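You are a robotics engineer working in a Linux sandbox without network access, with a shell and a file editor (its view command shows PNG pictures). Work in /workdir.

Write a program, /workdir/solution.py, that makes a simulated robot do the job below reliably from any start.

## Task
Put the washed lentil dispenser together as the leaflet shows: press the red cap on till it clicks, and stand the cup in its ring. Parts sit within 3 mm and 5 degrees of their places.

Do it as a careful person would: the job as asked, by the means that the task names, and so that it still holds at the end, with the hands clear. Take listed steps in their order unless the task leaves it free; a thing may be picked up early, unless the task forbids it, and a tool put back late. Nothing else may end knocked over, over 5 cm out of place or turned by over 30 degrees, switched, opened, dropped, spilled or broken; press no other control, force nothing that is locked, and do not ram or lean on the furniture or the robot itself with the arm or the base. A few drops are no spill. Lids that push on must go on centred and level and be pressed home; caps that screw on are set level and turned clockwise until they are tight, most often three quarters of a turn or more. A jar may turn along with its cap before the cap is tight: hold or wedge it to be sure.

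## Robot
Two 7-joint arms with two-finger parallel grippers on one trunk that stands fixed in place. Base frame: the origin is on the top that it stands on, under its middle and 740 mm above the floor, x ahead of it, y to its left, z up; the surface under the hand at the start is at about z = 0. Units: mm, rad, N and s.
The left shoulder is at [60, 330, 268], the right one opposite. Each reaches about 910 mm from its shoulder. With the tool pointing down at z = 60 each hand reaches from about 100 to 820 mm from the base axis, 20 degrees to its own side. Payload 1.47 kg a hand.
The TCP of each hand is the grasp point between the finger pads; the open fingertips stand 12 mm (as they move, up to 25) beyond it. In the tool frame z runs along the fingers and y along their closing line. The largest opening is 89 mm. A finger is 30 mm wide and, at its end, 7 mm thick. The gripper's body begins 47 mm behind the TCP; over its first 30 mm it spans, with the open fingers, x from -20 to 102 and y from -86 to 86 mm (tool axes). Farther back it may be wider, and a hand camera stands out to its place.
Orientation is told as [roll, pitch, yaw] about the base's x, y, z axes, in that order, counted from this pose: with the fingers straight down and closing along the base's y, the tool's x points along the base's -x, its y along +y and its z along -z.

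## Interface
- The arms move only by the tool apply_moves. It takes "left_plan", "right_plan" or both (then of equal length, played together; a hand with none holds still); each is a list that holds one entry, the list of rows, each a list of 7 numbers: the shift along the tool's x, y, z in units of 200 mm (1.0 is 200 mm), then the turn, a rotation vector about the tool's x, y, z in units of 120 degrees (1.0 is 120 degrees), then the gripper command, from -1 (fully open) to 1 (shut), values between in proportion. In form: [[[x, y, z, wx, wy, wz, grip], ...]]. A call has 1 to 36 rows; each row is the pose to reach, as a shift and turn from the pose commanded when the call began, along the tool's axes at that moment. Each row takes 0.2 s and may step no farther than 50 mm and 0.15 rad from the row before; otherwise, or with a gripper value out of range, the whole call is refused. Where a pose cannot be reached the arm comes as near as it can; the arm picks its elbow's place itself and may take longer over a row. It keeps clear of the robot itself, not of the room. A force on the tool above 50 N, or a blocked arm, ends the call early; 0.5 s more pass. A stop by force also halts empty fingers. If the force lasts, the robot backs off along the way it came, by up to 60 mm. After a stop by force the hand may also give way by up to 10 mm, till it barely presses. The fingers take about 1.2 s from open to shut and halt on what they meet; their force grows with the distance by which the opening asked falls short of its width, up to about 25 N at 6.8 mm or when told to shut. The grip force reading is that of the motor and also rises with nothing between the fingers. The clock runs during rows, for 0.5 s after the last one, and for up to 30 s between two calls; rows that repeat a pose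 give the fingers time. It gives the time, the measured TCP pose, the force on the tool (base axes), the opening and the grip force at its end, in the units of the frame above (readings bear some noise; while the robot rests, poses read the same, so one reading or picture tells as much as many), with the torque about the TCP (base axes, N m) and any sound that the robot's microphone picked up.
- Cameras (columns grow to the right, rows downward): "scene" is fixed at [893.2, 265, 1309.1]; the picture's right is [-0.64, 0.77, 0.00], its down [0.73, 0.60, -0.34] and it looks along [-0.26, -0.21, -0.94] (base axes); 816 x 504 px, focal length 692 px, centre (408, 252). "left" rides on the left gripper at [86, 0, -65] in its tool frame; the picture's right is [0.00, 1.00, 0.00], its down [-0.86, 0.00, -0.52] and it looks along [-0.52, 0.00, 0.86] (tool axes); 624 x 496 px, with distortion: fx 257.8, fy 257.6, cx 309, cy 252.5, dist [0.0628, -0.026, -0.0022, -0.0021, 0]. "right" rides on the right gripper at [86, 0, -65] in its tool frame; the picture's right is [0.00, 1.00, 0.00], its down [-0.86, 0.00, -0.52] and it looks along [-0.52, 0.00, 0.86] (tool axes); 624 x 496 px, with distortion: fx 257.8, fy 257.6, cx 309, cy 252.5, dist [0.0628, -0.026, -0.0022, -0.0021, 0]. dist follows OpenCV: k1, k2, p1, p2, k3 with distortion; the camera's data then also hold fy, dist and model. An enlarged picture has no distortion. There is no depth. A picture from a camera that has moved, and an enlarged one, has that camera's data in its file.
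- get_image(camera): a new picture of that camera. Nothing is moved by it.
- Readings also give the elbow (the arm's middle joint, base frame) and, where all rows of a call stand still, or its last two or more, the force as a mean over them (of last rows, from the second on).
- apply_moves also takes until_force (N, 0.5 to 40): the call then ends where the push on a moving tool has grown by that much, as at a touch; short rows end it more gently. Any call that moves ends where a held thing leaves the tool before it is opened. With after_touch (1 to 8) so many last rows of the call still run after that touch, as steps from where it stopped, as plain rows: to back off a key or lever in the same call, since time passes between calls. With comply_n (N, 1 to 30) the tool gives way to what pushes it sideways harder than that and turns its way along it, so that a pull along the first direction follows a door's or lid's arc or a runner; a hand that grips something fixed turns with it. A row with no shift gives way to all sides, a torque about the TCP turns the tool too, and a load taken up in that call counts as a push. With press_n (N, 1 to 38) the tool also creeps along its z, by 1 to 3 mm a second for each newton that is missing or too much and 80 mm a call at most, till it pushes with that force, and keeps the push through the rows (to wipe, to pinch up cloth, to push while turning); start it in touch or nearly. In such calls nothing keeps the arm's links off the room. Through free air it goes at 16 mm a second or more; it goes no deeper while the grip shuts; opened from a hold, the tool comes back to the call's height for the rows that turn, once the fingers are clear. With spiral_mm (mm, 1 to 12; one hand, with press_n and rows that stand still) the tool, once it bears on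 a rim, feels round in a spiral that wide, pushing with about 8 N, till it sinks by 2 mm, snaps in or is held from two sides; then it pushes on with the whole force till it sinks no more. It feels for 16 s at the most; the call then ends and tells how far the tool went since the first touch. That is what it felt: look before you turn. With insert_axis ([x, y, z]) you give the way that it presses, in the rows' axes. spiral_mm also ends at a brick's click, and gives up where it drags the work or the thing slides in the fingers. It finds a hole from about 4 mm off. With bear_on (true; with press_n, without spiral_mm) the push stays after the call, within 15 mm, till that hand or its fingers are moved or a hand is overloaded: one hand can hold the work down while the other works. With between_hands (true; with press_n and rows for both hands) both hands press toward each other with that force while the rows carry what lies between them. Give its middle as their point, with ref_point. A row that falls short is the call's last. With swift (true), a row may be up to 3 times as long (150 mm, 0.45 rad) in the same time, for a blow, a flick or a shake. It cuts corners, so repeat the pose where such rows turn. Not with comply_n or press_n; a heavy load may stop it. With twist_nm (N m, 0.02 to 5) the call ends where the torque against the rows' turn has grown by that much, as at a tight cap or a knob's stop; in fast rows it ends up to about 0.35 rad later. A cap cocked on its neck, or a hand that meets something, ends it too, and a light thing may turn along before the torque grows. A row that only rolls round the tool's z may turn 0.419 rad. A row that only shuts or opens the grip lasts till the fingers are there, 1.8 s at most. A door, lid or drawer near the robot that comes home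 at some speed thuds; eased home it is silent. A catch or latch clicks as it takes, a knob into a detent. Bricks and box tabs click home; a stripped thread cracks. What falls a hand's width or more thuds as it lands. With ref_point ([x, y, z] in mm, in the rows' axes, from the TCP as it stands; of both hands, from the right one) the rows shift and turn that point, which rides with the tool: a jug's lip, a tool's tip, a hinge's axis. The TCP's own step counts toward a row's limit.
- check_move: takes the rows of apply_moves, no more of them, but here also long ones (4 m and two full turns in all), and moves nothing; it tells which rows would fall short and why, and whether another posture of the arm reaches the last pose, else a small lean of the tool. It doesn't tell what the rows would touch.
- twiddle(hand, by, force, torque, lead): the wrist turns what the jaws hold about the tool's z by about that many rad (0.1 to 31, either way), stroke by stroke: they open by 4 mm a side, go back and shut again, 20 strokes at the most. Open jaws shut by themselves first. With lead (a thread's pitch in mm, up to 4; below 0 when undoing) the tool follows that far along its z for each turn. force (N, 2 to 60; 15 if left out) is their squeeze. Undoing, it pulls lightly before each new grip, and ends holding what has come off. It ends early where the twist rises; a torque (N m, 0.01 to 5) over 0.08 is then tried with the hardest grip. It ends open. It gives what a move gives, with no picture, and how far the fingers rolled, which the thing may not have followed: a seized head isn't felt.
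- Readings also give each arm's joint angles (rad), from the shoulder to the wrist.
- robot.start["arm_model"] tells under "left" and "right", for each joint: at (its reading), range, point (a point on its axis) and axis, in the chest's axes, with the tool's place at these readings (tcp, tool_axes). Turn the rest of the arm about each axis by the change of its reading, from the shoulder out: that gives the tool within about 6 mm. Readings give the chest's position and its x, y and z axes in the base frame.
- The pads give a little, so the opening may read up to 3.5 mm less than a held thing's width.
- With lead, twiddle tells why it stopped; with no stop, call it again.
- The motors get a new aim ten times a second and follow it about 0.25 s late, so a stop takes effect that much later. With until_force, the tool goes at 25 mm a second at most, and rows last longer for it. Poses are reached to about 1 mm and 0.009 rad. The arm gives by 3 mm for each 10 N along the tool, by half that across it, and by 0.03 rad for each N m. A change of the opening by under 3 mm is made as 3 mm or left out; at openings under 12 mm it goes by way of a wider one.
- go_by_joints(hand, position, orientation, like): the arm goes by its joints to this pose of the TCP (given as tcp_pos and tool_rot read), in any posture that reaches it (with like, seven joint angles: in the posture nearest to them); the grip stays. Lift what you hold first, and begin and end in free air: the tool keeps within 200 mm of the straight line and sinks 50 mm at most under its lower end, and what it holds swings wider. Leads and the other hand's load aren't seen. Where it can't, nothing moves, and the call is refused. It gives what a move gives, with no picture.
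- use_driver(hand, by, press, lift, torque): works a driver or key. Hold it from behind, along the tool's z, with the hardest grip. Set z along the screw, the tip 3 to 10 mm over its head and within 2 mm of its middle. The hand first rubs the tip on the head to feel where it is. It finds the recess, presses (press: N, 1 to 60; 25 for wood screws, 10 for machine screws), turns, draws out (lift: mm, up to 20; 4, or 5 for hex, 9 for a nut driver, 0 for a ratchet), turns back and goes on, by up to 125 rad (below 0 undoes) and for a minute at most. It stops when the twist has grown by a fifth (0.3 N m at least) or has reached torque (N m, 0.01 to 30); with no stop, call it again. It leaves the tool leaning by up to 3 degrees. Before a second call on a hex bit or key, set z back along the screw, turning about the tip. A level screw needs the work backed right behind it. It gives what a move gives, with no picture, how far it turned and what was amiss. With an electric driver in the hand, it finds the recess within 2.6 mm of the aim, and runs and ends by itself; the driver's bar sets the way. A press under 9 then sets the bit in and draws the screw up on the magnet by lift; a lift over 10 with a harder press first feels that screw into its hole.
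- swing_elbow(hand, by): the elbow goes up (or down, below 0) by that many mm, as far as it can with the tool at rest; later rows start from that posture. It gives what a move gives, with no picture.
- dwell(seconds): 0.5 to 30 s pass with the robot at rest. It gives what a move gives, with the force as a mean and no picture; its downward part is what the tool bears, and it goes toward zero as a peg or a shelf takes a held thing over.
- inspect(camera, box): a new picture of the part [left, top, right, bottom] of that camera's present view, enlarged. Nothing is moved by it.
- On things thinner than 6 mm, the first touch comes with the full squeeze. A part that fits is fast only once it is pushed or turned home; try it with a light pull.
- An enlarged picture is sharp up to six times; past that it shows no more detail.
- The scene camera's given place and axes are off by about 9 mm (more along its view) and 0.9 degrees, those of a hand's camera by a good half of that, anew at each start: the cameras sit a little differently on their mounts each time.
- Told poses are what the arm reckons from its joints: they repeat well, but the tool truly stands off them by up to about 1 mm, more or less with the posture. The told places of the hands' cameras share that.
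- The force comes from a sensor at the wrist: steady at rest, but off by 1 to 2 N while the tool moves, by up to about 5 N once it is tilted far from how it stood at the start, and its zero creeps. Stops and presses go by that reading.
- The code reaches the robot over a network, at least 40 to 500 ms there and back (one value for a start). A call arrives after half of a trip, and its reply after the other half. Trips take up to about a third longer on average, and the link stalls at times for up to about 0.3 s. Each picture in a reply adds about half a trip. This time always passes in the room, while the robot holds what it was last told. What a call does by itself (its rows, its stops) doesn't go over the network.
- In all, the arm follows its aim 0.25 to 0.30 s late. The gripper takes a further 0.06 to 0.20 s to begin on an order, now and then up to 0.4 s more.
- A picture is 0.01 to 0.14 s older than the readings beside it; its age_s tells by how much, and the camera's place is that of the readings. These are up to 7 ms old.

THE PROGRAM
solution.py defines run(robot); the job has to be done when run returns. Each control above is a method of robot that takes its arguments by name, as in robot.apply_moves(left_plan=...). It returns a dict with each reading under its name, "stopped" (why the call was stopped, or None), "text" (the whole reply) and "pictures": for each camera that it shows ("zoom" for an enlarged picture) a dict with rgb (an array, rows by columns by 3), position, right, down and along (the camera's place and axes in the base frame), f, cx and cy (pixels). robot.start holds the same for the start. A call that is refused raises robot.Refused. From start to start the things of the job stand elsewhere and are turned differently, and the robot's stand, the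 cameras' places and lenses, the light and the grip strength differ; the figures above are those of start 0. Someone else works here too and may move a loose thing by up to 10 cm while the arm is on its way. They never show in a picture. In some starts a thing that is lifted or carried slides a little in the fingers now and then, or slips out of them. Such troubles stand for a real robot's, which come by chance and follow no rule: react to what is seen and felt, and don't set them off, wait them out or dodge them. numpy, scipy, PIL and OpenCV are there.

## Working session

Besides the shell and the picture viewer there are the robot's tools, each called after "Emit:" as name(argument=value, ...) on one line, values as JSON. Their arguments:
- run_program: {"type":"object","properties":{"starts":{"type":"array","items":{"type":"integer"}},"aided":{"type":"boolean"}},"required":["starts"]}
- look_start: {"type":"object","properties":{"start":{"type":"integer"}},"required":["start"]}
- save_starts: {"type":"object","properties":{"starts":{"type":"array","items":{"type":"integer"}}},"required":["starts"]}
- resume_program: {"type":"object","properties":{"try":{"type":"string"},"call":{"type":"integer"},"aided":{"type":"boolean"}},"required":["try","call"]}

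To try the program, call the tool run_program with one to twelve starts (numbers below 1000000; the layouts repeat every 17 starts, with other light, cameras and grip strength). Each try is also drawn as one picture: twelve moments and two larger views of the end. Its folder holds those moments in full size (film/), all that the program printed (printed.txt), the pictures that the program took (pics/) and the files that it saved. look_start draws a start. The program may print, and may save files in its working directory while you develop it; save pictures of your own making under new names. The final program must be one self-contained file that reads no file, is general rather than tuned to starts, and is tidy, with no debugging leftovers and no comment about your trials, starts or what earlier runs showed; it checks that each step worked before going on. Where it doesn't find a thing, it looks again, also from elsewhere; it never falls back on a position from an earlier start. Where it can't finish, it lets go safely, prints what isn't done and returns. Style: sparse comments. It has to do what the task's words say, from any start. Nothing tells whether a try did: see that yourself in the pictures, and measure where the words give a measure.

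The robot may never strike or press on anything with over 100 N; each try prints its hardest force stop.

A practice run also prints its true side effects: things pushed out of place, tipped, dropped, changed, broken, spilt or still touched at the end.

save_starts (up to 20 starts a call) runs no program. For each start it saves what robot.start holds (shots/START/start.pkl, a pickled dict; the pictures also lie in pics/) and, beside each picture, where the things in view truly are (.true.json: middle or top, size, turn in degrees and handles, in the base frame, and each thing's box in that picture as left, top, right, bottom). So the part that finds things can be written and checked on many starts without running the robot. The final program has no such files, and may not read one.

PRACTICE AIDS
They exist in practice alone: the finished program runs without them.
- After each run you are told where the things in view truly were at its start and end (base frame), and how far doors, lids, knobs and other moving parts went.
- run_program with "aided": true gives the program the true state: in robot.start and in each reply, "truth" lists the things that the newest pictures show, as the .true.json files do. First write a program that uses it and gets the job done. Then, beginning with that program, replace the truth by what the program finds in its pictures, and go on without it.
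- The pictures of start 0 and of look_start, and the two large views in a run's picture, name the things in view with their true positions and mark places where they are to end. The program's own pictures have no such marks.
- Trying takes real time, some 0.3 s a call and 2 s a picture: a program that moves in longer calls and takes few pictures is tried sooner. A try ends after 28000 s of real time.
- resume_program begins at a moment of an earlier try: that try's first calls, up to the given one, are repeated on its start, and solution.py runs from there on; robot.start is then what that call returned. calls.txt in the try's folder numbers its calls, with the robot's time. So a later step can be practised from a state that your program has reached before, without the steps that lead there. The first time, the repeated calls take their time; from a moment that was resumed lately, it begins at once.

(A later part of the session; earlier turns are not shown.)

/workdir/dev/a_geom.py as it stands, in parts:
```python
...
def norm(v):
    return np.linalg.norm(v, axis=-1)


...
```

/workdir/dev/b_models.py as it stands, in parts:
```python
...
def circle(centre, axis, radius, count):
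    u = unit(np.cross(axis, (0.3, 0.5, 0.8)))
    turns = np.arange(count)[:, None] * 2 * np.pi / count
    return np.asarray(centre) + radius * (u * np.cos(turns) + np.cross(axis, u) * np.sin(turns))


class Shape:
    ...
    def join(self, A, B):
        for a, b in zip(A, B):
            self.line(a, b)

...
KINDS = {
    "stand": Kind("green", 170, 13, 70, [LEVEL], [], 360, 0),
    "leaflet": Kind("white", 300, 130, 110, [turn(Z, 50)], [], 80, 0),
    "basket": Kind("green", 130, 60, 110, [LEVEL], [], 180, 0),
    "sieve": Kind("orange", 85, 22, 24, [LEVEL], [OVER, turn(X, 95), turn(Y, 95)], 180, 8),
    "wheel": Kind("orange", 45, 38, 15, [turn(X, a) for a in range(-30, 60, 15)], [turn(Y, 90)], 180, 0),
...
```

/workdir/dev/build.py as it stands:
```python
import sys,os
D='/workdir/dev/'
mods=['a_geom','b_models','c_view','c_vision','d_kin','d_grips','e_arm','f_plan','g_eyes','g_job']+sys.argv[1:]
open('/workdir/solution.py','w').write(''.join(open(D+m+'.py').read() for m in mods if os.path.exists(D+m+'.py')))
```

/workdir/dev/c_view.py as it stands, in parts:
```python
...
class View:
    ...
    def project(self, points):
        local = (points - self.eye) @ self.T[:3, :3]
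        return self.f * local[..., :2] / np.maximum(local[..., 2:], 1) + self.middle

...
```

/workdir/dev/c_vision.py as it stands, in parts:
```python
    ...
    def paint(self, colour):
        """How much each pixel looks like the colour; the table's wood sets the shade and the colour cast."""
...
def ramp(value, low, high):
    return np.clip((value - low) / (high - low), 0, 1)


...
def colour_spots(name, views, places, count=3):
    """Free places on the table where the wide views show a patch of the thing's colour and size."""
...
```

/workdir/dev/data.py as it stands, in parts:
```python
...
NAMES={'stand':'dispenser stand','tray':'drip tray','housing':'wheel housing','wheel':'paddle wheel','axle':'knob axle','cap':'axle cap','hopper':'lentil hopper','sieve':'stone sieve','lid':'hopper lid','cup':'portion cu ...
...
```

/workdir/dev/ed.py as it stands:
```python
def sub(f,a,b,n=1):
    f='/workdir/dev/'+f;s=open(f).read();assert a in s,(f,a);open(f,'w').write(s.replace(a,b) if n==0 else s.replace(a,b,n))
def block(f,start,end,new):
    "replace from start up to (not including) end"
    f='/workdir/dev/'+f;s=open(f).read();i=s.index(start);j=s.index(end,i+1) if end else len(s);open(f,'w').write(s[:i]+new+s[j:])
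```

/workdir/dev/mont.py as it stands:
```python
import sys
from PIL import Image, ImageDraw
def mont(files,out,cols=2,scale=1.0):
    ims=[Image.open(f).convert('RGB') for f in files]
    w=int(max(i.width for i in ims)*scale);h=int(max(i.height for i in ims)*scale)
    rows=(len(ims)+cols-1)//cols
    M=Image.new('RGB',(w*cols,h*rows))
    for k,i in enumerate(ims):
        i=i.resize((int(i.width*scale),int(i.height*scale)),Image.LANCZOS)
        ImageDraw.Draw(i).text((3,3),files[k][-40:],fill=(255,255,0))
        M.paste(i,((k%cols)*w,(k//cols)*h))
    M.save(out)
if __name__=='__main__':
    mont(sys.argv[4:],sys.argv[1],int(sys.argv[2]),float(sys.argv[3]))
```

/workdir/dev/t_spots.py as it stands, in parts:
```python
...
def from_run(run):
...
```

```bash
cd /workdir/dev; awk '$1+0>=767 && $1+0<=812' ../runs/040_start53/log.txt | grep -E "match|PLAN" | cut -c1-150; python mont.py /tmp/m.png 3 0.8 ../runs/040_start53/o0767.jpg ../runs/040_start53/o0779.jpg ../runs/040_start53/o0785.jpg; cat c_vision.py
```

```text
776 match cup [599.6 -39.3  25.1]  2 q 0.49 seen 1.58 err -30.2,15.9,0.5 y -68.6/14 t 0.2/0
776 match cup [599.6 -39.3  25.1] upset 2 q 0.40 seen 1.16 err -30.6,17,0.5 y 108.5/14 t 179.8/0
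776 PLAN cup 4.8 right cost 2.0 grip [  0.  -56.   54.1] z [ 0.  -0.3 -1. ] lean 15 DOWN [ 406.7 -424.5    9. ]
805 match cup [596.3 -78.8  25.9]  2 q 0.56 seen 1.57 err -0.7,0.5,0.2 y 13.3/14 t 0.4/0
805 match cup [596.3 -78.8  25.9] upset 2 q 0.46 seen 1.56 err -0.8,0.7,-0.2 y 13.3/14 t 0.9/0
805 PLAN cup 2.8 right cost 2.8 grip [  0.  -76.3  58.8] z [ 0.   0.4 -0.9] lean 25 DOWN None

    def edges(self, points, along, reach):
        """The three clearest edges across each point: offsets in mm, weights, and the way an offset is measured."""
        pixels, scale = self.project(points), self.scale(points)
        tangent = self.project(points + 0.1 * along) - pixels
        usable = norm(tangent) > 0.02 * scale
        tangent = unit(tangent)
        normal = tangent[:, ::-1] * (1, -1)
        stride = max(0.6, np.median(scale) * reach / 40)
        count = int(reach * np.median(scale) / stride) + 3
        steps = stride * np.arange(-count, count + 1)
        profile = 0
        for slide in np.linspace(-1, 1, 5) * np.clip(np.median(scale), 1.5, 5):
            spots = np.float32(pixels[:, None] + normal[:, None] * steps[:, None] + tangent[:, None] * slide)
            profile = profile + cv2.remap(self.smooth, spots, None, cv2.INTER_LINEAR, borderMode=cv2.BORDER_REPLICATE)
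        slope = norm(profile[:, 2:] - profile[:, :-2]) / 10
        before, here, after = slope[:, :-2], slope[:, 1:-1], slope[:, 2:]
        peaks = np.where((here > before) & (here >= after), here, 0)
        offsets = steps[2:-2] + 0.5 * stride * (before - after) / np.minimum(before - 2 * here + after, -1e-9)
        peaks = np.clip(peaks - 1.5 * np.percentile(slope, 30, axis=1, keepdims=True) - 0.001, 0, None)
        weights = peaks / (peaks + 0.006) * usable[:, None]
        best = np.argsort(-weights / (1 + (steps[2:-2] / steps[-1]) ** 2), axis=1)[:, :3]
        lean = (normal * (pixels - self.middle)).sum(1) / self.f
        return (np.take_along_axis(offsets, best, 1) / scale[:, None], np.take_along_axis(weights, best, 1),
                np.c_[normal, -lean] @ self.T[:3, :3].T)

    def edge_maps(self, point, radius, step):
        """Edge strength round a point for each of eight directions, spread by the search step."""
        scale = self.scale(point)
        shrink = min(1.0, 3 / (step * scale))
        middle, half = self.project(point), 1.2 * radius * scale
        low = np.clip(middle - half, 0, self.size - 12).astype(int)
        high = np.clip(middle + half, low + 12, self.size).astype(int)
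        crop = self.smooth[low[1]:high[1], low[0]:high[0]]
        crop = cv2.resize(crop, None, fx=shrink, fy=shrink, interpolation=cv2.INTER_AREA)
        gx, gy = (cv2.Sobel(crop, -1, k, 1 - k) / 8 for k in (1, 0))
        xx, yy, xy = (cv2.blur((a * b).sum(-1), (3, 3)) for a, b in ((gx, gx), (gy, gy), (gx, gy)))
        strength, direction = np.sqrt(np.hypot(xx - yy, 2 * xy)), np.arctan2(2 * xy, xx - yy) / 2
        strength = strength / (strength + 0.012)
        maps = []
        for k in range(8):
            fitting = np.float32(strength * np.cos(direction - k * np.pi / 8) ** 16)
            fitting = np.clip(fitting - 0.7 * cv2.GaussianBlur(fitting, (0, 0), 5), 0, None)
            maps.append(cv2.GaussianBlur(cv2.dilate(fitting, np.ones((3, 3))), (0, 0), 0.4 * step * scale * shrink))
        return np.array(maps), low, shrink

    def paint(self, colour):
        """How much each pixel looks like the colour; the table's wood sets the shade and the colour cast."""
        logs = np.log(cv2.GaussianBlur(self.rgb, (0, 0), 1.2) + 0.02)
        tones = np.stack([logs[..., 0] - logs[..., 1], logs[..., 2] - logs[..., 1], logs[..., 1]])
        wood = (np.abs(tones[0] - tones[1] - 0.65) < 0.3) & (tones[2] > np.median(tones[2]) - 0.3)
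        cast = np.median(tones[:, wood if wood.mean() > 0.05 else ~wood], axis=1) - (0.22, -0.44, 0)
        red, blue, light = tones - np.clip(cast, (-0.08, -0.08, -3), 0.08)[:, None, None]
        plain = ramp(np.abs(red), 0.3, 0.2) * ramp(np.abs(blue + 0.08), 0.27, 0.17)
        if colour == "clear":
            teal = np.float32(-0.85 * red - 0.52 * blue - 0.04)
            ground = np.where((light > -0.8) & (np.abs(teal) < 0.12), teal, 0)
            coarse = cv2.resize(ground, None, fx=0.125, fy=0.125, interpolation=cv2.INTER_AREA)
            teal = teal - cv2.resize(median_filter(coarse, 21), tuple(self.size))
            return ramp(teal, 0.015, 0.05) * ramp(teal, 0.22, 0.15) * ramp(light, -0.8, -0.5)
        if colour == "white":
            ground = cv2.morphologyEx(np.float32(light), cv2.MORPH_OPEN, np.ones((15, 15)))
            return plain * np.maximum(ramp(light, 0.05, 0.3), ramp(light - ground, 0.15, 0.4) * ramp(light, -0.4, -0.1))
        return {
            "green": ramp(red, -0.12, -0.25) * ramp(blue, 0.15, 0.05),
            "blue": ramp(blue, 0.1, 0.25) * ramp(red, 0, -0.1),
            "orange": ramp(red, 0.35, 0.48) * ramp(blue + 0.5 * red, -0.05, -0.2),
            "red": ramp(red, 0.45, 0.65) * ramp(blue + 0.5 * red, -0.05, 0.1),
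            "black": plain * ramp(light, -0.6, -0.95),
            "grey": ramp(red - blue, 0.25, 0.15) * ramp(red, -0.25, -0.15) * ramp(light, -0.8, -0.5),
        }[colour]


def ramp(value, low, high):
    return np.clip((value - low) / (high - low), 0, 1)


def lookup(image, pixels):
    columns, rows = np.moveaxis(np.clip(pixels + 0.5, 0, np.array(image.shape[::-1]) - 1).astype(int), -1, 0)
    return image[rows, columns]


# ---------------------------------------------------------------- finding things

Match = namedtuple("Match", "T quality seen information")


def best(matches):
    return max(matches, key=lambda match: match.quality)


def edge_rows(name, T, views, covers, reach):
    """Edges near the model's visible ones, and how a small move of the model shifts it across them."""
    rows, shape = [], SHAPES[name]
    for view in views:
        points, along, visible = shape.outline(apply(inv(T), view.eye))
        points, along = apply(T, points), along @ T[:3, :3].T
        visible &= view.shows(points)
        for other, place in covers.items():
            if other != name:
                visible &= ~SHAPES[other].hides(apply(inv(place), points), apply(inv(place), view.eye), 0.3)
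        if visible.sum() > 5:
            points = points[visible]
            offsets, weights, across = view.edges(points, along[visible], reach)
            rows.append((offsets, weights, np.c_[across, np.cross(points - T[:3, 3], across)], 1 / view.scale(points)))
    return [np.concatenate(column) for column in zip(*rows)]


def fit(name, guess, views, covers, mm=3.0, degrees=4.0, axes=np.eye(3)):
    """The pose near the guess at which the model's edges lie best on those in the views."""
    spread = np.r_[np.ones(3) * mm, np.radians(np.ones(3) * degrees)]
    frame = np.kron(np.eye(2), axes)
    prior = frame @ np.diag(spread ** -2) @ frame.T
    wide = np.clip(1.5 * spread[:3].max() + spread[3:].max() * SHAPES[name].radius, 2.5, 25)
    T = guess
    for reach, starts in ((wide, 30), (max(2.5, wide / 3), 12), (2.0, 1)):
        rows = edge_rows(name, T, views, covers, reach)
        if not rows:
            return Match(guess, 0.0, 0, prior)
        offsets, weights, J, pixel = rows
        home, trust = difference(T, guess), np.minimum(1, 0.5 / pixel)
        steps = (RNG.normal(size=(starts, 6)) * spread * 0.7 * reach / wide) @ frame.T
        steps[0] = 0
        for width in np.geomspace(reach / 4, max(0.3, reach / 12), 8):
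            misses = offsets - (steps @ J.T)[..., None]
            likely = weights * np.exp(-0.5 * (misses / np.maximum(width, 0.7 * pixel)[:, None]) ** 2)
            shares = likely / (likely.sum(-1, keepdims=True) + 0.15) * weights * trust[:, None]
            information = (J.T * shares.sum(-1)[:, None]) @ J
            pull = (shares * misses).sum(-1) @ J + (home - steps) @ prior
            steps = steps + np.linalg.solve(information + prior, pull[..., None])[..., 0]
        support = likely.max(-1) @ trust
        k = np.argmax(0.3 * support - 0.5 * (((steps - home) @ prior) * (steps - home)).sum(1))
        T = nudged(T, steps[k])
    return Match(T, support[k] / trust.sum(), len(J) / len(SHAPES[name].samples), information[k])


def sweep(name, poses, spot, span, views, count=5):
    """The best few of these poses, each tried at all places round the spot."""
    shape = SHAPES[name]
    step = np.clip(shape.radius / 20, 1.2, 7)
    grid = np.arange(-span, span + step / 2, step)
    shifts = np.array([(x, y, 0) for x, y in product(grid, grid) if np.hypot(x, y) <= span])
    poses = at(*spot[:2]) @ poses
    middle = apply(poses, shape.centre).mean(0)
    scores = np.zeros((len(poses), len(shifts)), np.float32)
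    for view in views:
        maps, corner, shrink = view.edge_maps(middle, shape.radius + span, step)
        points, along, visible = shape.outline(apply(inv(poses), view.eye), len(shape.samples) // 130 + 1)
        points, along = apply(poses, points), along @ np.swapaxes(poses[:, :3, :3], 1, 2)
        pixels = view.project(points)
        tangent = view.project(points + 0.1 * along) - pixels
        bins = np.round(np.arctan2(tangent[..., 0], -tangent[..., 1]) * 8 / np.pi).astype(int) % 8
        moves = np.round((view.project(middle + shifts) - view.project(middle)) * shrink).astype(int)
        rim = np.abs(moves).max() + 1
        maps = np.pad(maps, ((0, 0), (2 * rim, 2 * rim), (2 * rim, 2 * rim)))
        _, height, width = maps.shape
        cells = np.clip((pixels - corner + 0.5) * shrink + 2 * rim, rim, (width - rim, height - rim)).astype(int)
        index = (bins * height + cells[..., 1]) * width + cells[..., 0]
        for k in range(len(poses)):
            scores[k] += maps.ravel()[index[k, visible[k], None] + moves @ (1, width)].mean(0)
    found = []
    for k in np.argsort(-scores.max(1))[:60]:
        T = pose(shifts[scores[k].argmax()]) @ poses[k]
        if len(found) < count and not any(near(T, other, 3 * step, 14) for other in found):
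            found.append(T)
    return found


def resting_poses(name, upset=False):
    """Poses round the origin in which the thing can lie, level or tipped on a board's edge."""
    shape, kind = SHAPES[name], KINDS[name]
    attitudes = kind.upset if upset else kind.usual
    yaw_step = np.clip(350 / shape.radius, 2, 12)
    poses = []
    for attitude in attitudes:
        yaws = np.arange(0, 360 if upset else kind.yaws, yaw_step)
        for tip in [np.eye(4)] + [turn(rot(Z * k * np.pi / 2) @ X, kind.tip) for k in range(4 if kind.tip else 0)]:
            T = tip @ attitude @ pose(-shape.centre)
            T = at(z=5 * (name in SEATS) - apply(T, shape.corners)[:, 2].min()) @ T
            poses += [turn(Z, yaw) @ T for yaw in yaws]
    return np.array(poses)


def colour_spots(name, views, places, count=3):
    """Free places on the table where the wide views show a patch of the thing's colour and size."""
    kind = KINDS[name]
    spots = np.stack(np.meshgrid(np.arange(60, 900, 4.0), np.arange(-800, 800, 4.0), [kind.height]), -1)[:, :, 0]
    total, seen = np.zeros((2, *spots.shape[:2]), np.float32)
    vivid = kind.colour in ("red", "orange", "blue")
    others = {other: place for other, place in places.items() if other in KINDS and other != name
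              and "board" not in other + name and (not vivid or other == "leaflet" or KINDS[other].colour == kind.colour)}
    for view in views:
        shown = view.shows(spots)
        for other, place in others.items():
            outline = cv2.convexHull(np.int32(view.project(apply(place, SHAPES[other].corners)).clip(-5000, 5000)))
            shown &= lookup(cv2.fillConvexPoly(np.zeros(view.size[::-1]), outline, 1), view.project(spots)) == 0
        total += lookup(view.paint(kind.colour), view.project(spots)) * shown
        seen += shown
    patch, size = np.where(seen > 0, total / np.maximum(seen, 1), 1), kind.patch / 8
    ground = cv2.morphologyEx(cv2.dilate(patch, np.ones((3, 3))), cv2.MORPH_OPEN, np.ones((int(size) * 2 + 21,) * 2))
    patch = (patch - ground).clip(0) * (seen > 0) * (spots[..., 0] < 780)
    patch = cv2.GaussianBlur(patch, (0, 0), 0.6 * size) - 0.9 * cv2.GaussianBlur(patch, (0, 0), 1.6 * size)
    found = []
    while len(found) < count and patch.max() > 0.02:
        found.append(spots.reshape(-1, 3)[patch.argmax()])
        patch[norm(spots - found[-1]) < 0.8 * kind.patch + 15] = 0
    return found


def best_match(name, spot, views, covers, upset=False):
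    """The best pose of the thing round the spot, whichever way it is turned."""
    loose = name in SEATS
    slack = (max(4, SHAPES[name].radius / 15), 6) if loose else ((8, 8, 3), (0.3, 0.3, 2))
    matches = []
    for T in sweep(name, resting_poses(name, upset), spot, KINDS[name].span, views):
        match = fit(name, T, views, covers, *slack)
        sunk = loose and apply(match.T, SHAPES[name].corners)[:, 2].min() < -4.5
        matches.append(match._replace(quality=match.quality * (1 - 0.15 * upset - 0.3 * sunk)))
    return best(matches)


def mount_correction(views, matches):
    """The camera's offset from its told place, such that all views put the thing in one place on the table."""
    posture_noise = np.diag([0.1] * 3 + [2e-6] * 3)
    roots = [np.linalg.cholesky(inv(inv(m.information + 1e-3 * np.eye(6)) + posture_noise)).T for m in matches]
    seen = [inv(view.T) @ match.T for view, match in zip(views, matches)]

    def misses(x):
        correction, T = nudged(LEVEL, x[:6]), nudged(matches[0].T, x[6:])
        rows = [root @ difference(view.told @ correction @ S, T) for view, S, root in zip(views, seen, roots)]
        return np.concatenate(rows + [x[:6] / (4, 4, 8, 0.01, 0.01, 0.01), T[2, [0, 1, 3]] / (0.003, 0.003, 0.7)])

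    x = least_squares(misses, np.zeros(12), x_scale=[1, 1, 1, 0.003, 0.003, 0.003] * 2).x
    return nudged(LEVEL, x[:6]), nudged(matches[0].T, x[6:])
```

View /tmp/m.png

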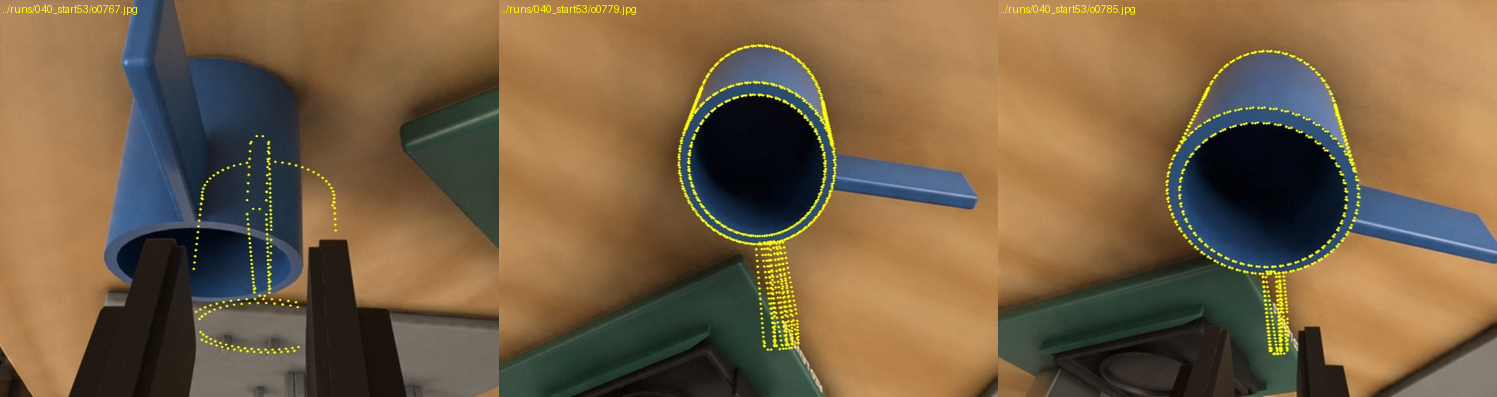

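```bash
cd /workdir/dev; awk '$1+0>=455 && $1+0<=530' ../runs/040_start60/log.txt | cut -c1-150; echo; awk '$1+0>=90 && $1+0<=135' ../runs/040_start60/log.txt | cut -c1-150
```

```text
457 see stand  q 0.44 seen 0.27 v1 d 0.1,0,0|0,0,-0.3 err 1.6,-0.1,-1.1 y 96.8/97 t 0.1/0
457 see stand  q 0.44 seen 0.27 v1 d 0.2,0,0|0,0,-0.4 err 1.6,-0.2,-1.1 y 96.8/97 t 0.1/0
458 see housing  q 0.69 seen 0.31 v1 d 0.6,0.5,-0.4|-0.1,0.1,-0.1 err 1.6,0.4,-0.4 y 96.7/-83 t 0.1/0
458 see cap  q 0.77 seen 0.74 v1 d -0.3,-0.5,-0.5|0.2,0,-0.2 err 0.6,-0.3,-0.2 y 97.2/-172 t 0.3/90
458 confirm cap -0.1,-0.7,-0.7|-0.1,-0.1,0.5 axis -27.4,-1.4
458 STATE ['tray', 'housing', 'wheel', 'axle', 'cap'] ('cap',)
459   move left 3 {'until_force': 12} -> 456.5,13.6,150.6 F -1.2,0.2,-0.1 gap 0.0 
460 PLAN hopper 0.8 left cost 0.8 grip [40.6  0.  92.5] z [ 0.  0. -1.] lean 15 DOWN None
462   move left 1 {} -> 456.2,12.7,185.4 F -1.2,0.3,0.3 gap 20.9 
466 see hopper  q 0.19 seen 0.98 v1 d 1.1,1,2.7|2.8,2.7,2.9 err -310.5,1037.3,6.4 y 5.9/75 t 18.1/7
466 PRINT Setback: the hopper is not where it should be.
479 match hopper [592. 352.  55.]  3 q 0.09 seen 2.76 err -20.1,900,4.9 y 93.4/75 t 5.9/7
479 match hopper [228. 468.  55.]  3 q 0.29 seen 2.10 err -356.7,984.9,-1.9 y 92.4/75 t 13.2/7
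479 match hopper [392. 628.  55.]  3 q 0.15 seen 3.00 err -223,1102.7,3.1 y 89.4/75 t 2.8/7
485 match hopper [228. 468.  55.]  2 q 0.15 seen 2.00 err -389.6,1003.5,9.1 y -178.8/75 t 9.8/7
485 match hopper [228. 468.  55.] upset 2 q 0.19 seen 2.00 err -392.3,1000.3,6.1 y -128.4/75 t 94.8/7
493 match hopper [592. 352.  55.]  2 q 0.09 seen 2.00 err -11.4,897.8,4.7 y 93.0/75 t 4.2/7
493 match hopper [592. 352.  55.] upset 2 q 0.08 seen 2.00 err 13,844,10.8 y 3.5/75 t 167.1/7
493 PLAN hopper 1.0 left cost 1.0 grip [ 0.  40.6 92.5] z [ 0.  0. -1.] lean 13 DOWN None
497 see hopper  q 0.17 seen 0.98 v1 d 0.2,4.5,3.3|-4.3,-2.2,-0.8 err -358.1,992.7,0.5 y -88.9/75 t 17.4/7
497 PRINT Setback: the hopper is not where it should be.
504 match hopper [239.3 475.9  49.1]  2 q 0.14 seen 2.00 err -383.9,1005.8,3.9 y 93.2/75 t 9.0/7
504 match hopper [239.3 475.9  49.1] upset 2 q 0.20 seen 2.00 err -384.9,997.8,4.1 y -127.8/75 t 94.6/7
516 match hopper [588. 352.  55.]  3 q 0.09 seen 2.74 err -15.5,900.2,5.1 y 92.2/75 t 13.9/7
516 match hopper [228. 468.  55.]  3 q 0.25 seen 2.41 err -355.3,1012.6,0.5 y 91.3/75 t 12.5/7
522 match hopper [228. 468.  55.]  2 q 0.16 seen 2.00 err -390,1008,11.1 y 1.4/75 t 4.4/7
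522 match hopper [228. 468.  55.] upset 2 q 0.12 seen 2.00 err -385.7,1007.4,7.2 y -93.3/75 t 89.3/7
530 match hopper [588. 352.  55.]  2 q 0.09 seen 2.00 err -3.7,899.3,6.3 y -0.4/75 t 19.4/7
530 match hopper [588. 352.  55.] upset 2 q 0.09 seen 2.00 err 0.7,830.4,1.2 y 93.7/75 t 162.5/7

91 see tray  q 0.51 seen 0.47 v1 d 0,0.6,-1.1|0.5,0,0 err 0.9,-2,1.1 y 19.4/19 t 0.7/0
91 see tray  q 0.50 seen 1.63 v3 d -0.1,0.7,-0.9|0.4,0.1,0 err 0.8,-2,1.3 y 19.4/19 t 0.7/0
95   move right 12 {'until_force': 6} -> 649.1,-409.3,46.8 F -0.1,0.1,0 gap 50.0 
97 see tray  q 0.50 seen 0.37 v1 d -0.1,1.3,-0.6|-0.3,-0.2,-0.1 err 0.7,-0.7,0.7 y 19.2/19 t 1.1/0
97 see tray  q 0.48 seen 1.99 v4 d 0,0.3,-0.3|0.1,0,0 err 0.8,-1.7,1 y 19.3/19 t 0.7/0
98   move right 1 {} -> 649.1,-409.3,46.8 F 0,0,0.1 gap 32.0 
100   move right 6 {} -> 649.3,-409.1,187.2 F -0.2,0.1,-0.4 gap 0.0 stopped in row 6 (right hand): the held thing left the tool; the commanded pose is
100   HEARD : thud stopped in row 6 (right hand): the held thing left th
100   STOP apply_moves stopped in row 6 (right hand): the held thing left the tool; the commanded pose is now the measured one
100 PRINT Setback: the right hand fell short: stopped in row 6 (right hand): the held thing left the tool; the commanded pose is now the measured one.
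109 match tray [ 632.3 -358.2   14. ]  2 q 0.45 seen 1.35 err 0.2,-0.7,-0.9 y 20.5/20 t 2.9/0
109 PLAN tray 1.2 right cost 1.2 grip [  0.  -53.7  35.8] z [ 0.   0.2 -1. ] lean 11 DOWN None
110   move right 1 {} -> 539.8,-298,191.1 F 0.4,0.3,0.3 gap 49.3 
115 see tray  q 0.53 seen 0.57 v1 d 0.2,-2.3,3.3|-2.3,2.4,-0.9 err 0.8,-2.6,2.4 y 19.6/20 t 1.2/0
118 see tray  q 0.52 seen 0.58 v1 d -0.1,0.2,-0.5|0.1,0.1,0 err 0.8,-2.4,2 y 19.7/20 t 1.1/0
118 see tray  q 0.52 seen 1.15 v2 d -0.1,0.2,-0.3|0.1,0.1,0 err 0.8,-2.4,2.1 y 19.6/20 t 1.1/0
121 see tray  q 0.05 seen 0.44 v1 d 1.3,1.7,2.2|0.6,0.5,1.1 err 60.2,-49.9,4.3 y 20.8/12 t 0.6/0
121 PRINT Setback: the tray is not where it should be.
132 match tray [ 632.8 -359.4   22.1]  2 q 0.10 seen 1.32 err 63.3,-74.9,-0.5 y 103.3/12 t 4.3/0
```

```bash
cd /workdir/dev; awk '$1+0<=60' ../runs/040_start51/log.txt | cut -c1-150 | head -20; W=170 ./lg 040_start51 118 150
```

```text
26 match stand [508. -32.  13.]  3 q 0.42 seen 1.31 err -0.7,5,4.1 y 115.0/115 t 0.3/0
26 match stand [ 320. -592.   13.]  3 q 0.17 seen 1.32 err -101.3,-539.6,-8.4 y 0.9/115 t 0.5/0
26 match stand [ 168. -600.   13.]  0 q 0.00 seen 0.00 err -380.7,-603.1,-0.7 y 0.0/115 t 0.0/0
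26 match stand [480.   4.  13.]  3 q 0.52 seen 1.09 err -10.7,3,-8.3 y 114.5/115 t 1.1/0
40 calib 0.60 3.0 0.3 | 0.54 3.2 0.5 | 0.52 3.0 0.3 | 0.60 2.9 0.4 |
40 calibrate SETBACK the views of the stand disagree
40 survey SETBACK the views of the stand disagree
40 PRINT Setback: the views of the stand disagree.
119 see tray  q 0.62 seen 0.37 v1 d 0.8,-0.4,-0.4|0.3,-0.2,-0.1 err 0.9,0.2,0 y -104.4/-104 t 0.3/0
119 see tray  q 0.56 seen 2.00 v4 d 0,0,-0.1|0.1,0.2,0 err 0.3,0.6,0.2 y -104.3/-104 t 0.1/0
120   move right 1 {} -> 554,-336.8,45.4 F 0.4,0.3,-0.1 gap 32.0 
124 see tray held q 0.62 seen 0.23 v1 d -0.2,-0.2,-0.1|0.2,-0.2,0.2 err -0.8,0.5,0.5 y -104.2/-104 t 0.3/0
124 slides 0.61 0.23 0.43 0.54 0.18 0.41 0.60 0.20 0.45 0.48 0.28 0.38 -> err -0.8,0.5,0.5 y -104.2/-104 t 0.3/0
128 see tray held q 0.48 seen 0.23 v1 d 2.3,1,-3.2|1.9,-3.4,-0.4 err 0.5,0.9,0 y 114.5/115 t 8.8/9
128 slides 0.49 0.24 0.33 0.49 0.18 0.15 0.48 0.19 0.40 0.49 0.23 0.16 -> err 0.5,0.9,0 y 114.5/115 t 8.8/9
129 see stand  q 0.53 seen 0.12 v1 d -0.8,-0.3,0|0,0,0 err -2,0.1,-0.7 y 114.9/115 t 0.1/0
129 see stand  q 0.55 seen 0.12 v1 d -1.1,-0.5,0|0,0,0 err -2.3,0,-0.7 y 114.9/115 t 0.1/0
130 PRINT Setback: the right hand fell short: None.
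132   move right 1 {'until_force': 12} -> 625.5,42,179.7 F -0.1,-0.3,-0.7 gap 32.0 
136 see tray held q 0.51 seen 0.23 v1 d -0.1,0,-0.4|0.1,0,-0.6 err 0.8,1.9,0.3 y 114.4/115 t 5.2/5
137 see stand  q 0.51 seen 0.41 v1 d 0,-0.3,0|0,0,-0.1 err -1.2,0.2,-0.7 y 114.8/115 t 0.1/0
137 see stand  q 0.51 seen 0.41 v1 d 0,-0.3,0|0,0,-0.1 err -1.2,0.2,-0.7 y 114.8/115 t 0.1/0
139   move right 10 {'until_force': 8} -> 523.5,95.1,71.7 F -0.4,0.1,-0.4 gap 32.0 
141 see tray held q 0.50 seen 0.23 v1 d 0,0.2,-0.4|0.1,0.1,0 err -0.1,1.2,0.3 y 114.9/116 t 4.8/5
141 see stand  q 0.49 seen 0.14 v1 d -1,-1.1,0.3|-0.1,0,0.1 err -2.3,-0.8,-0.4 y 115.0/115 t 0.1/0
142   move right 8 {'until_force': 8} -> 561.4,13.4,71.5 F -0.3,0.1,0.2 gap 32.0 
144 see tray held q 0.42 seen 0.23 v1 d -0.5,0.3,-0.3|0,0.1,0 err 0.3,1.9,0.2 y 114.9/116 t 4.7/5
144 see stand  q 0.61 seen 0.11 v1 d -1.3,-0.4,0.2|0,0,0 err -2.5,-0.2,-0.5 y 114.8/115 t 0.1/0
148   move right 36 {'until_force': 10} -> 562.4,13.8,53.2 F -0.2,1.2,0.8 gap 32.0 
149   move right 5 {'until_force': 8, 'comply_n': 3} -> 546.5,6.5,52.8 F -0.3,0.7,-0.3 gap 32.0 
150   move right 7 {'until_force': 5} -> 540.4,3,53.8 F 0.7,0.6,0.3 gap 32.0 stopped in row 7 (right hand): the force on the tool changed by as much as was asked; the com
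```

```bash
cd /workdir/dev; grep "match hopper" ../runs/040_start60/log.txt | awk '$1+0<400 || $1+0>530' | cut -c1-130; echo; cd ../runs; for r in 037_* 039_* 040_*; do echo -n "$r: "; grep "match hopper" $r/log.txt | awk '$1+0<200' | sed -E 's/^[0-9]+ match hopper \[ *([-0-9]+)\.[0-9]* +([-0-9]+)\.[0-9]* +[0-9.]+\] (upset)? *([0-9]) q ([0-9.]+) seen [0-9.]+ ?(err ([-0-9.]+),([-0-9.]+))?.*/\1,\2 \3 \5 \8;/' | awk '{e=$NF+0; if ($2!="upset") printf "%s:%s%s ", $1,$2,(e<10&&e>-10)?"*":""}'; echo; done
```

```text
78 match hopper [ 668. -492.   55.]  3 q 0.15 seen 2.31 err 107.2,24,7.1 y 176.7/75 t 8.8/7
78 match hopper [348.  96.  55.]  3 q 0.15 seen 2.70 err -244.5,628.3,3.5 y 97.0/75 t 12.7/7
78 match hopper [ 668. -620.   55.]  3 q 0.16 seen 1.89 err 107.5,-95,6.9 y 177.2/75 t 8.5/7
78 match hopper [604. 316.  55.]  3 q 0.11 seen 3.00 err 32.2,834.6,5.8 y 2.3/75 t 5.5/7
78 match hopper [ 500. -600.   55.]  4 q 0.12 seen 2.92 err -109.8,-59.2,15.7 y 1.0/75 t 8.9/7
78 match hopper [268. 488.  55.]  1 q 0.35 seen 0.31 err -313.9,1036.9,4.5 y 2.2/75 t 14.6/7
542 match hopper [604. 328.  55.]  3 q 0.11 seen 3.00 err 36.8,845.3,-2.6 y 0.8/75 t 9.5/7
542 match hopper [548.  16.  55.]  3 q 0.10 seen 2.99 err -47.3,562.8,10.7 y 3.3/75 t 6.8/7
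549 match hopper [604. 328.  55.]  2 q 0.11 seen 2.00 err 39.9,844.1,-2.1 y 0.1/75 t 11.3/7
549 match hopper [604. 328.  55.] upset 2 q 0.13 seen 2.00 err -7.1,831.2,3.9 y -72.5/75 t 98.3/7
555 match hopper [548.  16.  55.]  2 q 0.08 seen 2.00 err -11.3,518.3,-3.4 y 95.6/75 t 7.1/7
555 match hopper [548.  16.  55.] upset 2 q 0.12 seen 1.87 err -7.8,516.6,3.1 y -82.9/75 t 95.8/7
569 match hopper [ 640. -516.   55.]  3 q 0.41 seen 3.00 err 1.9,-1.7,0.2 y 74.5/75 t 6.6/7

037_start25: 392,-368:0.49* 
037_start26: 632,-512:0.33* 
037_start28: 388,-348:0.47* 
037_start29: 476,-400:0.38* 
037_start30: 472,-332:0.39* 
037_start31: 548,-320:0.31* 504,-40:0.12 480,-368:0.10 480,-272:0.09 548,-320:0.38* 
037_start32: 476,-316:0.35* 
037_start33: 448,-344:0.45* 
037_start41: 460,-448:0.40* 
039_start42: 392,-356:0.49* 
039_start45: 388,-344:0.43* 
039_start46: 476,-400:0.41* 
039_start47: 472,-336:0.38* 
039_start48: 548,-316:0.32* 360,20:0.10 480,-364:0.09 324,-56:0.06 480,-268:0.09 440,-4:0.19 548,-316:0.40* 
039_start49: 476,-312:0.48* 
039_start50: 448,-348:0.43* 
039_start55: 372,-468:0.42* 
039_start56: 408,-380:0.36* 
040_start51: 400,-344:0.42* 
040_start52: 400,-308:0.41* 
040_start53: 336,-460:0.31* 276,488:0.16 412,-424:0.12 684,-612:0.16 336,-460:0.26* 336,-460:0.33* 
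040_start54: 444,-444:0.32* 352,100:0.10 348,-176:0.04 396,-376:0.11 444,-444:0.37* 
040_start57: 408,-424:0.43* 
040_start58: 452,-444:0.41* 
040_start60: 668,-492:0.15 348,96:0.15 668,-620:0.16 604,316:0.11 500,-600:0.12 268,488:0.35 
040_start61: 676,-580:0.15 676,-52:0.17 672,-444:0.17 408,56:0.11 368,-356:0.40* 
040_start65: 552,-320:0.35* 
```

```bash
cd /workdir/dev; cat t_spots.py; cat c_view.py; sed -n 1,25p t_cup.py; ls ../runs/040_start60/pics | grep png | head -22 | tr '\n' ' '
```

```text
from data import *
cal=pickle.load(open('cal.pkl','rb'))
def from_run(run):
    d='/workdir/runs/'+run;ms=[];fh=open(d+'/matches.pkl','rb')
    while 1:
        try: ms.append(pickle.load(fh))
        except EOFError: break
    tr={}
    for m in ms:
        if m['truth'] and NAMES[m['name']] not in tr: tr[NAMES[m['name']]]=m['truth']
    calls=[l.split() for l in open(d+'/calls.txt')];insp=[int(c[0]) for c in calls if c[-1]=='inspect']
    pics=sorted(f for f in glob.glob(d+'/pics/*_zoom.png'));pics.sort(key=lambda f:int(os.path.basename(f).split('_')[0]))
    cams={}
    for m in ms:
        if max(m['n'])>30 or m['name']!='stand' or 1:
            for n,c in zip(m['n'],m['cams']):
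                if n not in cams or m['name']!='stand': cams[n]=c
    cor=pickle.load(open(sorted(glob.glob(d+'/state*.pkl'))[0],'rb'))
    O=[]
    for a in(0,1):
        vs=[]
        for k in range(8*a,8*a+8):
            p=json.load(open(pics[k][:-3]+'json'));p['rgb']=cv2.imread(pics[k])[...,::-1]
            mount=pose((86,0,-65),np.array([[0,1,0],[-.86,0,-.52],[-.52,0,.86]]).T);mount[:3,:3]=rot(rotvec(mount[:3,:3]))
            vs.append(View(p,cor['cor'][a],carried(camera_pose(p)@inv(mount),jaw_balls(OPEN))))
        O.append(vs)
    return O,tr,cor['places']
def from_old(st):
    V,tr=load(st)
    for (s,_),v in V.items(): v.T=v.told@cal[st,s]
    pl={n:true_pose(n,tr) for n in('stand','leaflet','basket') if NAMES[n] in tr}
    return [[V[s,'wide0'],V[s,'wide1']] for s in('right','left')],tr,pl
def sets(extra=()):
    for st in sorted(RUNS): yield (st,*from_old(st))
    for r in('034_start10','035_start18','035_start19','035_start20',*extra):
        if os.path.exists(f'/workdir/runs/{r}/matches.pkl') and len(glob.glob(f'/workdir/runs/{r}/state*'))and os.path.getsize(f'/workdir/runs/{r}/matches.pkl'): yield (r,*from_run(r))
ORDER=('sieve','wheel','cup','cap','tray','axle','lid','housing','hopper')
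if __name__=='__main__':
  for st,O,tr,pl in sets([os.path.basename(r) for r in sys.argv[1:]]):
    places={n:pl[n] for n in('stand','leaflet','basket') if n in pl};out=[]
    for n in ORDER:
        if NAMES[n] not in tr: continue
        c=np.array(tr[NAMES[n]]['centre']);rk=[]
        for vs in O:
            sp=colour_spots(n,vs[:2],places,8);d=[norm((s-c)[:2]) for s in sp]
            ok=[(k,x) for k,x in enumerate(d) if x<KINDS[n].span+8]
            rk.append(ok[0] if ok else (9,99))
        k,x=min(rk)
        if k>0 or x>KINDS[n].span: out.append('%s %d/%d'%(n,k,x))
        places[n]=true_pose(n,tr)
    print(st,' '.join(out),flush=True)


# ---------------------------------------------------------------- pictures

def camera_pose(picture):
    axes = np.array([picture["right"], picture["down"], picture["along"]], float).T
    return pose(picture["position"], rot(rotvec(axes)))


def behind(balls, points, eye):
    """Which of the points the balls hide from the eye."""
    to_balls = balls[:, :3] - eye
    edge = np.sqrt(np.maximum(norm(to_balls) ** 2 - (balls[:, 3] + 1.2) ** 2, 0))
    return ((unit(points - eye) @ to_balls.T > edge) & (norm(points - eye)[..., None] > edge)).any(-1)


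class View:
    """A pinhole picture and the place of its camera."""

    def __init__(self, picture, correction, hand):
        self.told = camera_pose(picture)
        self.T = self.told @ correction
        self.f, self.middle = picture["f"], np.array([picture["cx"], picture["cy"]])
        self.rgb = np.asarray(picture["rgb"], np.float32)[..., :3] / 255
        self.smooth = cv2.GaussianBlur(np.sqrt(self.rgb), (0, 0), 0.8)
        self.size = np.array(self.rgb.shape[1::-1])
        self.hand = hand

    @property
    def eye(self):
        return self.T[:3, 3]

    def project(self, points):
        local = (points - self.eye) @ self.T[:3, :3]
        return self.f * local[..., :2] / np.maximum(local[..., 2:], 1) + self.middle

    def scale(self, points):
        """Pixels per mm."""
        return self.f / np.maximum((points - self.eye) @ self.T[:3, 2], 1)

    def on_level(self, pixels, z):
        rays = np.insert((pixels - self.middle) / self.f, 2, 1, axis=-1) @ self.T[:3, :3].T
        return self.eye + rays * (z - self.eye[2]) / np.minimum(rays[..., 2:], -1e-3)

    def shows(self, points):
        pixels = self.project(points)
        inside = ((pixels > 2) & (pixels < self.size - 3)).all(-1)
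        return inside & ~behind(self.hand, points, self.eye)
from t_plan import *
import glob,collections
from PIL import Image
def loadall(f):
    fh=open(f,'rb');o=[]
    while 1:
        try:o.append(pickle.load(fh))
        except Exception: return o
def err(n,T,t):
    return (apply(T,SHAPES[n].centre)-t['centre'])@T[:3,:3]
_idx={}
def view_of(run,s):
    if run not in _idx:
        _idx[run]=[(f,json.load(open(f))) for f in sorted(glob.glob(run+'/pics/*_zoom.json'))]
    for f,j in _idx[run]:
        if abs(j['f']-s['f'])<.06 and norm(np.array(j['position'])-s['told'][:3,3])<.1 and abs(j['cx']-s['mid'][0])<.06:
            j=dict(j,rgb=np.array(Image.open(f[:-4]+'png')));v=View(j,inv(s['told'])@s['cam'],s['hand']);return v
if __name__=='__main__':
  R=collections.defaultdict(list)
  for run in sorted(sum((glob.glob('/workdir/runs/%s_*'%b) for b in sys.argv[1:]),[])):
    try: ss=loadall(run+'/sees.pkl')
    except OSError: continue
    ss=[s for s in ss if s['name']=='cup' and s['truth'] and s['q']>.3]
    for k,s in enumerate(ss):
        if s['truth']['tilt']>2: continue
000_left.png 000_right.png 000_scene.png 008_zoom.png 011_zoom.png 012_zoom.png 013_zoom.png 014_zoom.png 015_zoom.png 016_zoom.png 017_zoom.png 022_zoom.png 026_zoom.png 027_zoom.png 028_zoom.png 029_zoom.png 030_zoom.png 031_zoom.png 032_zoom.png 037_zoom.png 042_zoom.png 046_zoom.png 
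```

```bash
cd /workdir/dev; export OMP_NUM_THREADS=1 OPENBLAS_NUM_THREADS=1; python build.py; cat > t_clear.py <<'E'
from t_spots import *
ims=[]
for r in sys.argv[1:]:
    O,tr,pl=from_run(r);c=np.array(tr[NAMES['hopper']]['centre'])
    for v in O[0][:2]:
        a=np.ascontiguousarray((v.rgb[...,::-1]*255).astype(np.uint8));b=cv2.cvtColor((v.paint('clear')*255).astype(np.uint8),cv2.COLOR_GRAY2BGR)
        cv2.circle(b,tuple(int(x) for x in v.project(c)),45,(0,0,255),1);ims.append(np.vstack([a,b]))
cv2.imwrite('/tmp/m.png',cv2.resize(np.hstack(ims),None,fx=.75,fy=.75,interpolation=cv2.INTER_AREA))
E
python t_clear.py 040_start60 040_start61
```

```text
(no output)
```

View /tmp/m.png

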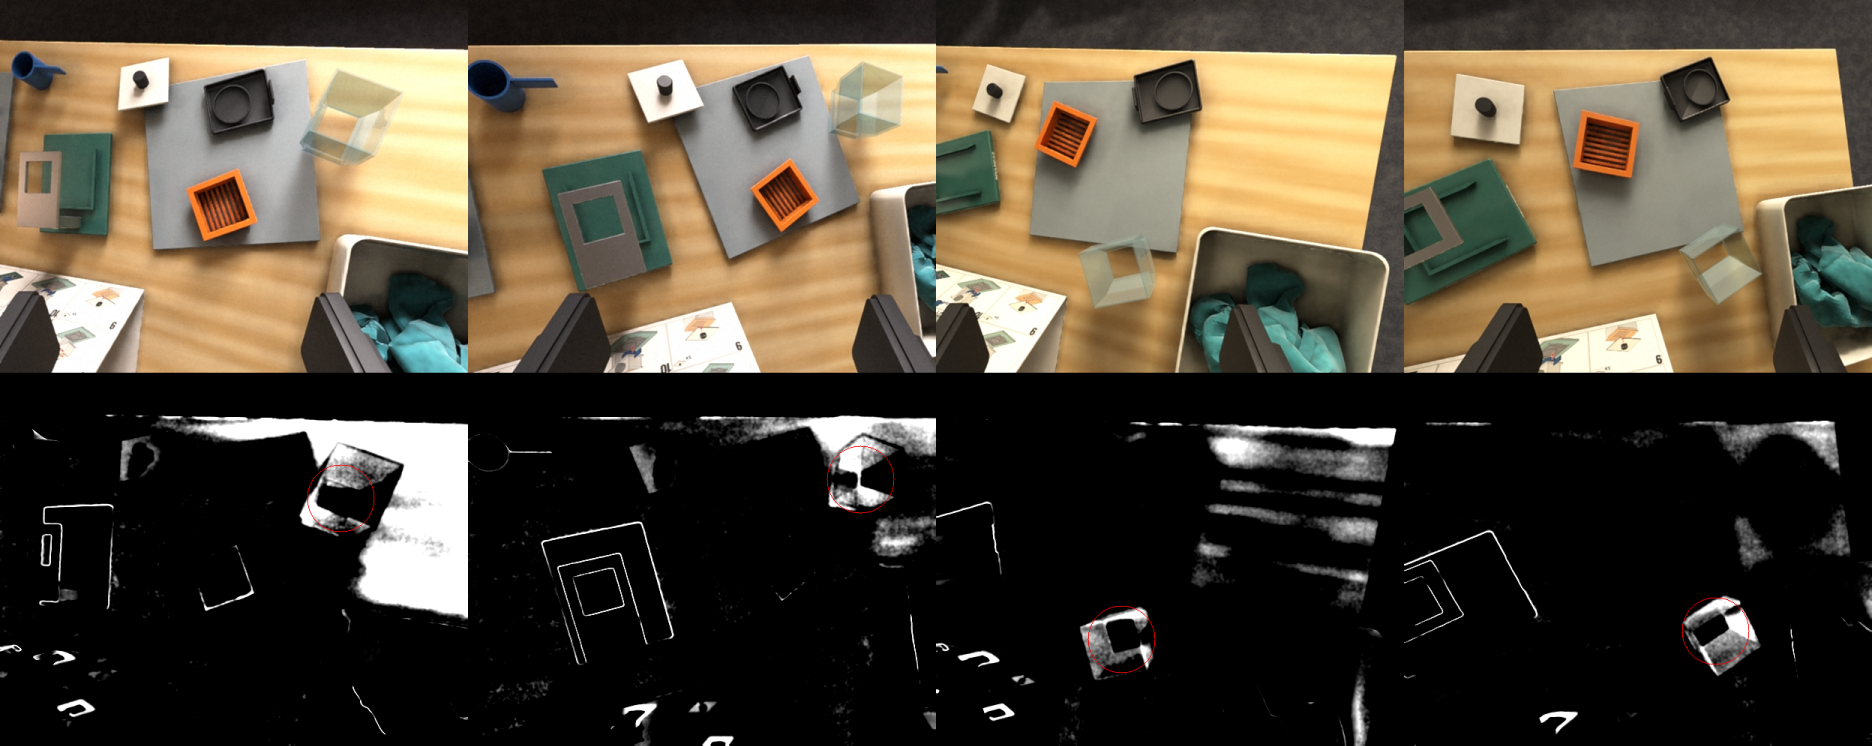

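```bash
cd /workdir/dev; export OMP_NUM_THREADS=1 OPENBLAS_NUM_THREADS=1; cat > t_clear2.py <<'E'
from t_spots import *
out=[]
for r in sorted(glob.glob('/workdir/runs/0[34][0-9]_start*')):
    r=os.path.basename(r)
    if r[:3] not in('035','036','037','038','039','040') or r in('040_start51',): continue
    try: O,tr,pl=from_run(r)
    except Exception as e: continue
    if NAMES['hopper'] not in tr: continue
    c=np.array(tr[NAMES['hopper']]['centre']);places={n:T for n,T in pl.items() if n in KINDS and n!='hopper' and 'board' not in n};rk=[]
    for vs in O:
        sp=colour_spots('hopper',vs[:2],places,8);d=[norm((s-c)[:2]) for s in sp]
        ok=[(k,x) for k,x in enumerate(d) if x<48];rk.append(ok[0] if ok else (9,99))
    out.append('%s:%d/%d'%(r[-2:],*min(rk)))
print(' '.join(out))
E
python t_clear2.py; cat > _e.py <<'E'
from ed import *
sub('c_vision.py','''            teal = np.float32(-0.85 * red - 0.52 * blue - 0.04)
''','''            teal = np.float32(-0.85 * red - 0.52 * blue - 0.04) * ramp(logs[..., 0], -0.04, -0.1)
''')
E
python _e.py; python build.py; python t_clear2.py;  python t_clear.py 040_start60 040_start61
```

```text
18:0/33 19:0/32 20:0/22 17:0/25 21:0/14 22:0/27 23:0/30 24:0/32 27:0/33 25:0/24 26:0/36 28:0/32 29:0/26 30:0/30 31:0/27 32:0/27 33:0/29 41:0/34 34:0/28 35:0/34 37:0/23 38:0/24 39:0/31 40:0/26 43:0/40 44:0/29 42:0/23 45:0/29 46:0/26 47:0/26 48:0/28 49:0/29 50:0/33 55:0/25 56:0/35 52:0/33 53:0/21 54:0/23 57:0/26 58:0/27 60:5/36 61:2/29 65:0/31
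18:0/33 19:0/32 20:0/22 17:0/25 21:0/17 22:0/27 23:0/30 24:0/32 27:0/33 25:0/24 26:0/36 28:0/32 29:0/26 30:0/30 31:0/27 32:0/27 33:0/29 41:0/34 34:0/28 35:0/34 37:0/24 38:0/24 39:0/31 40:0/26 43:0/40 44:0/29 42:0/23 45:0/29 46:0/24 47:0/26 48:0/28 49:0/29 50:0/33 55:0/25 56:0/35 52:0/33 53:0/21 54:0/23 57:0/26 58:0/27 60:0/34 61:0/29 65:0/31
```

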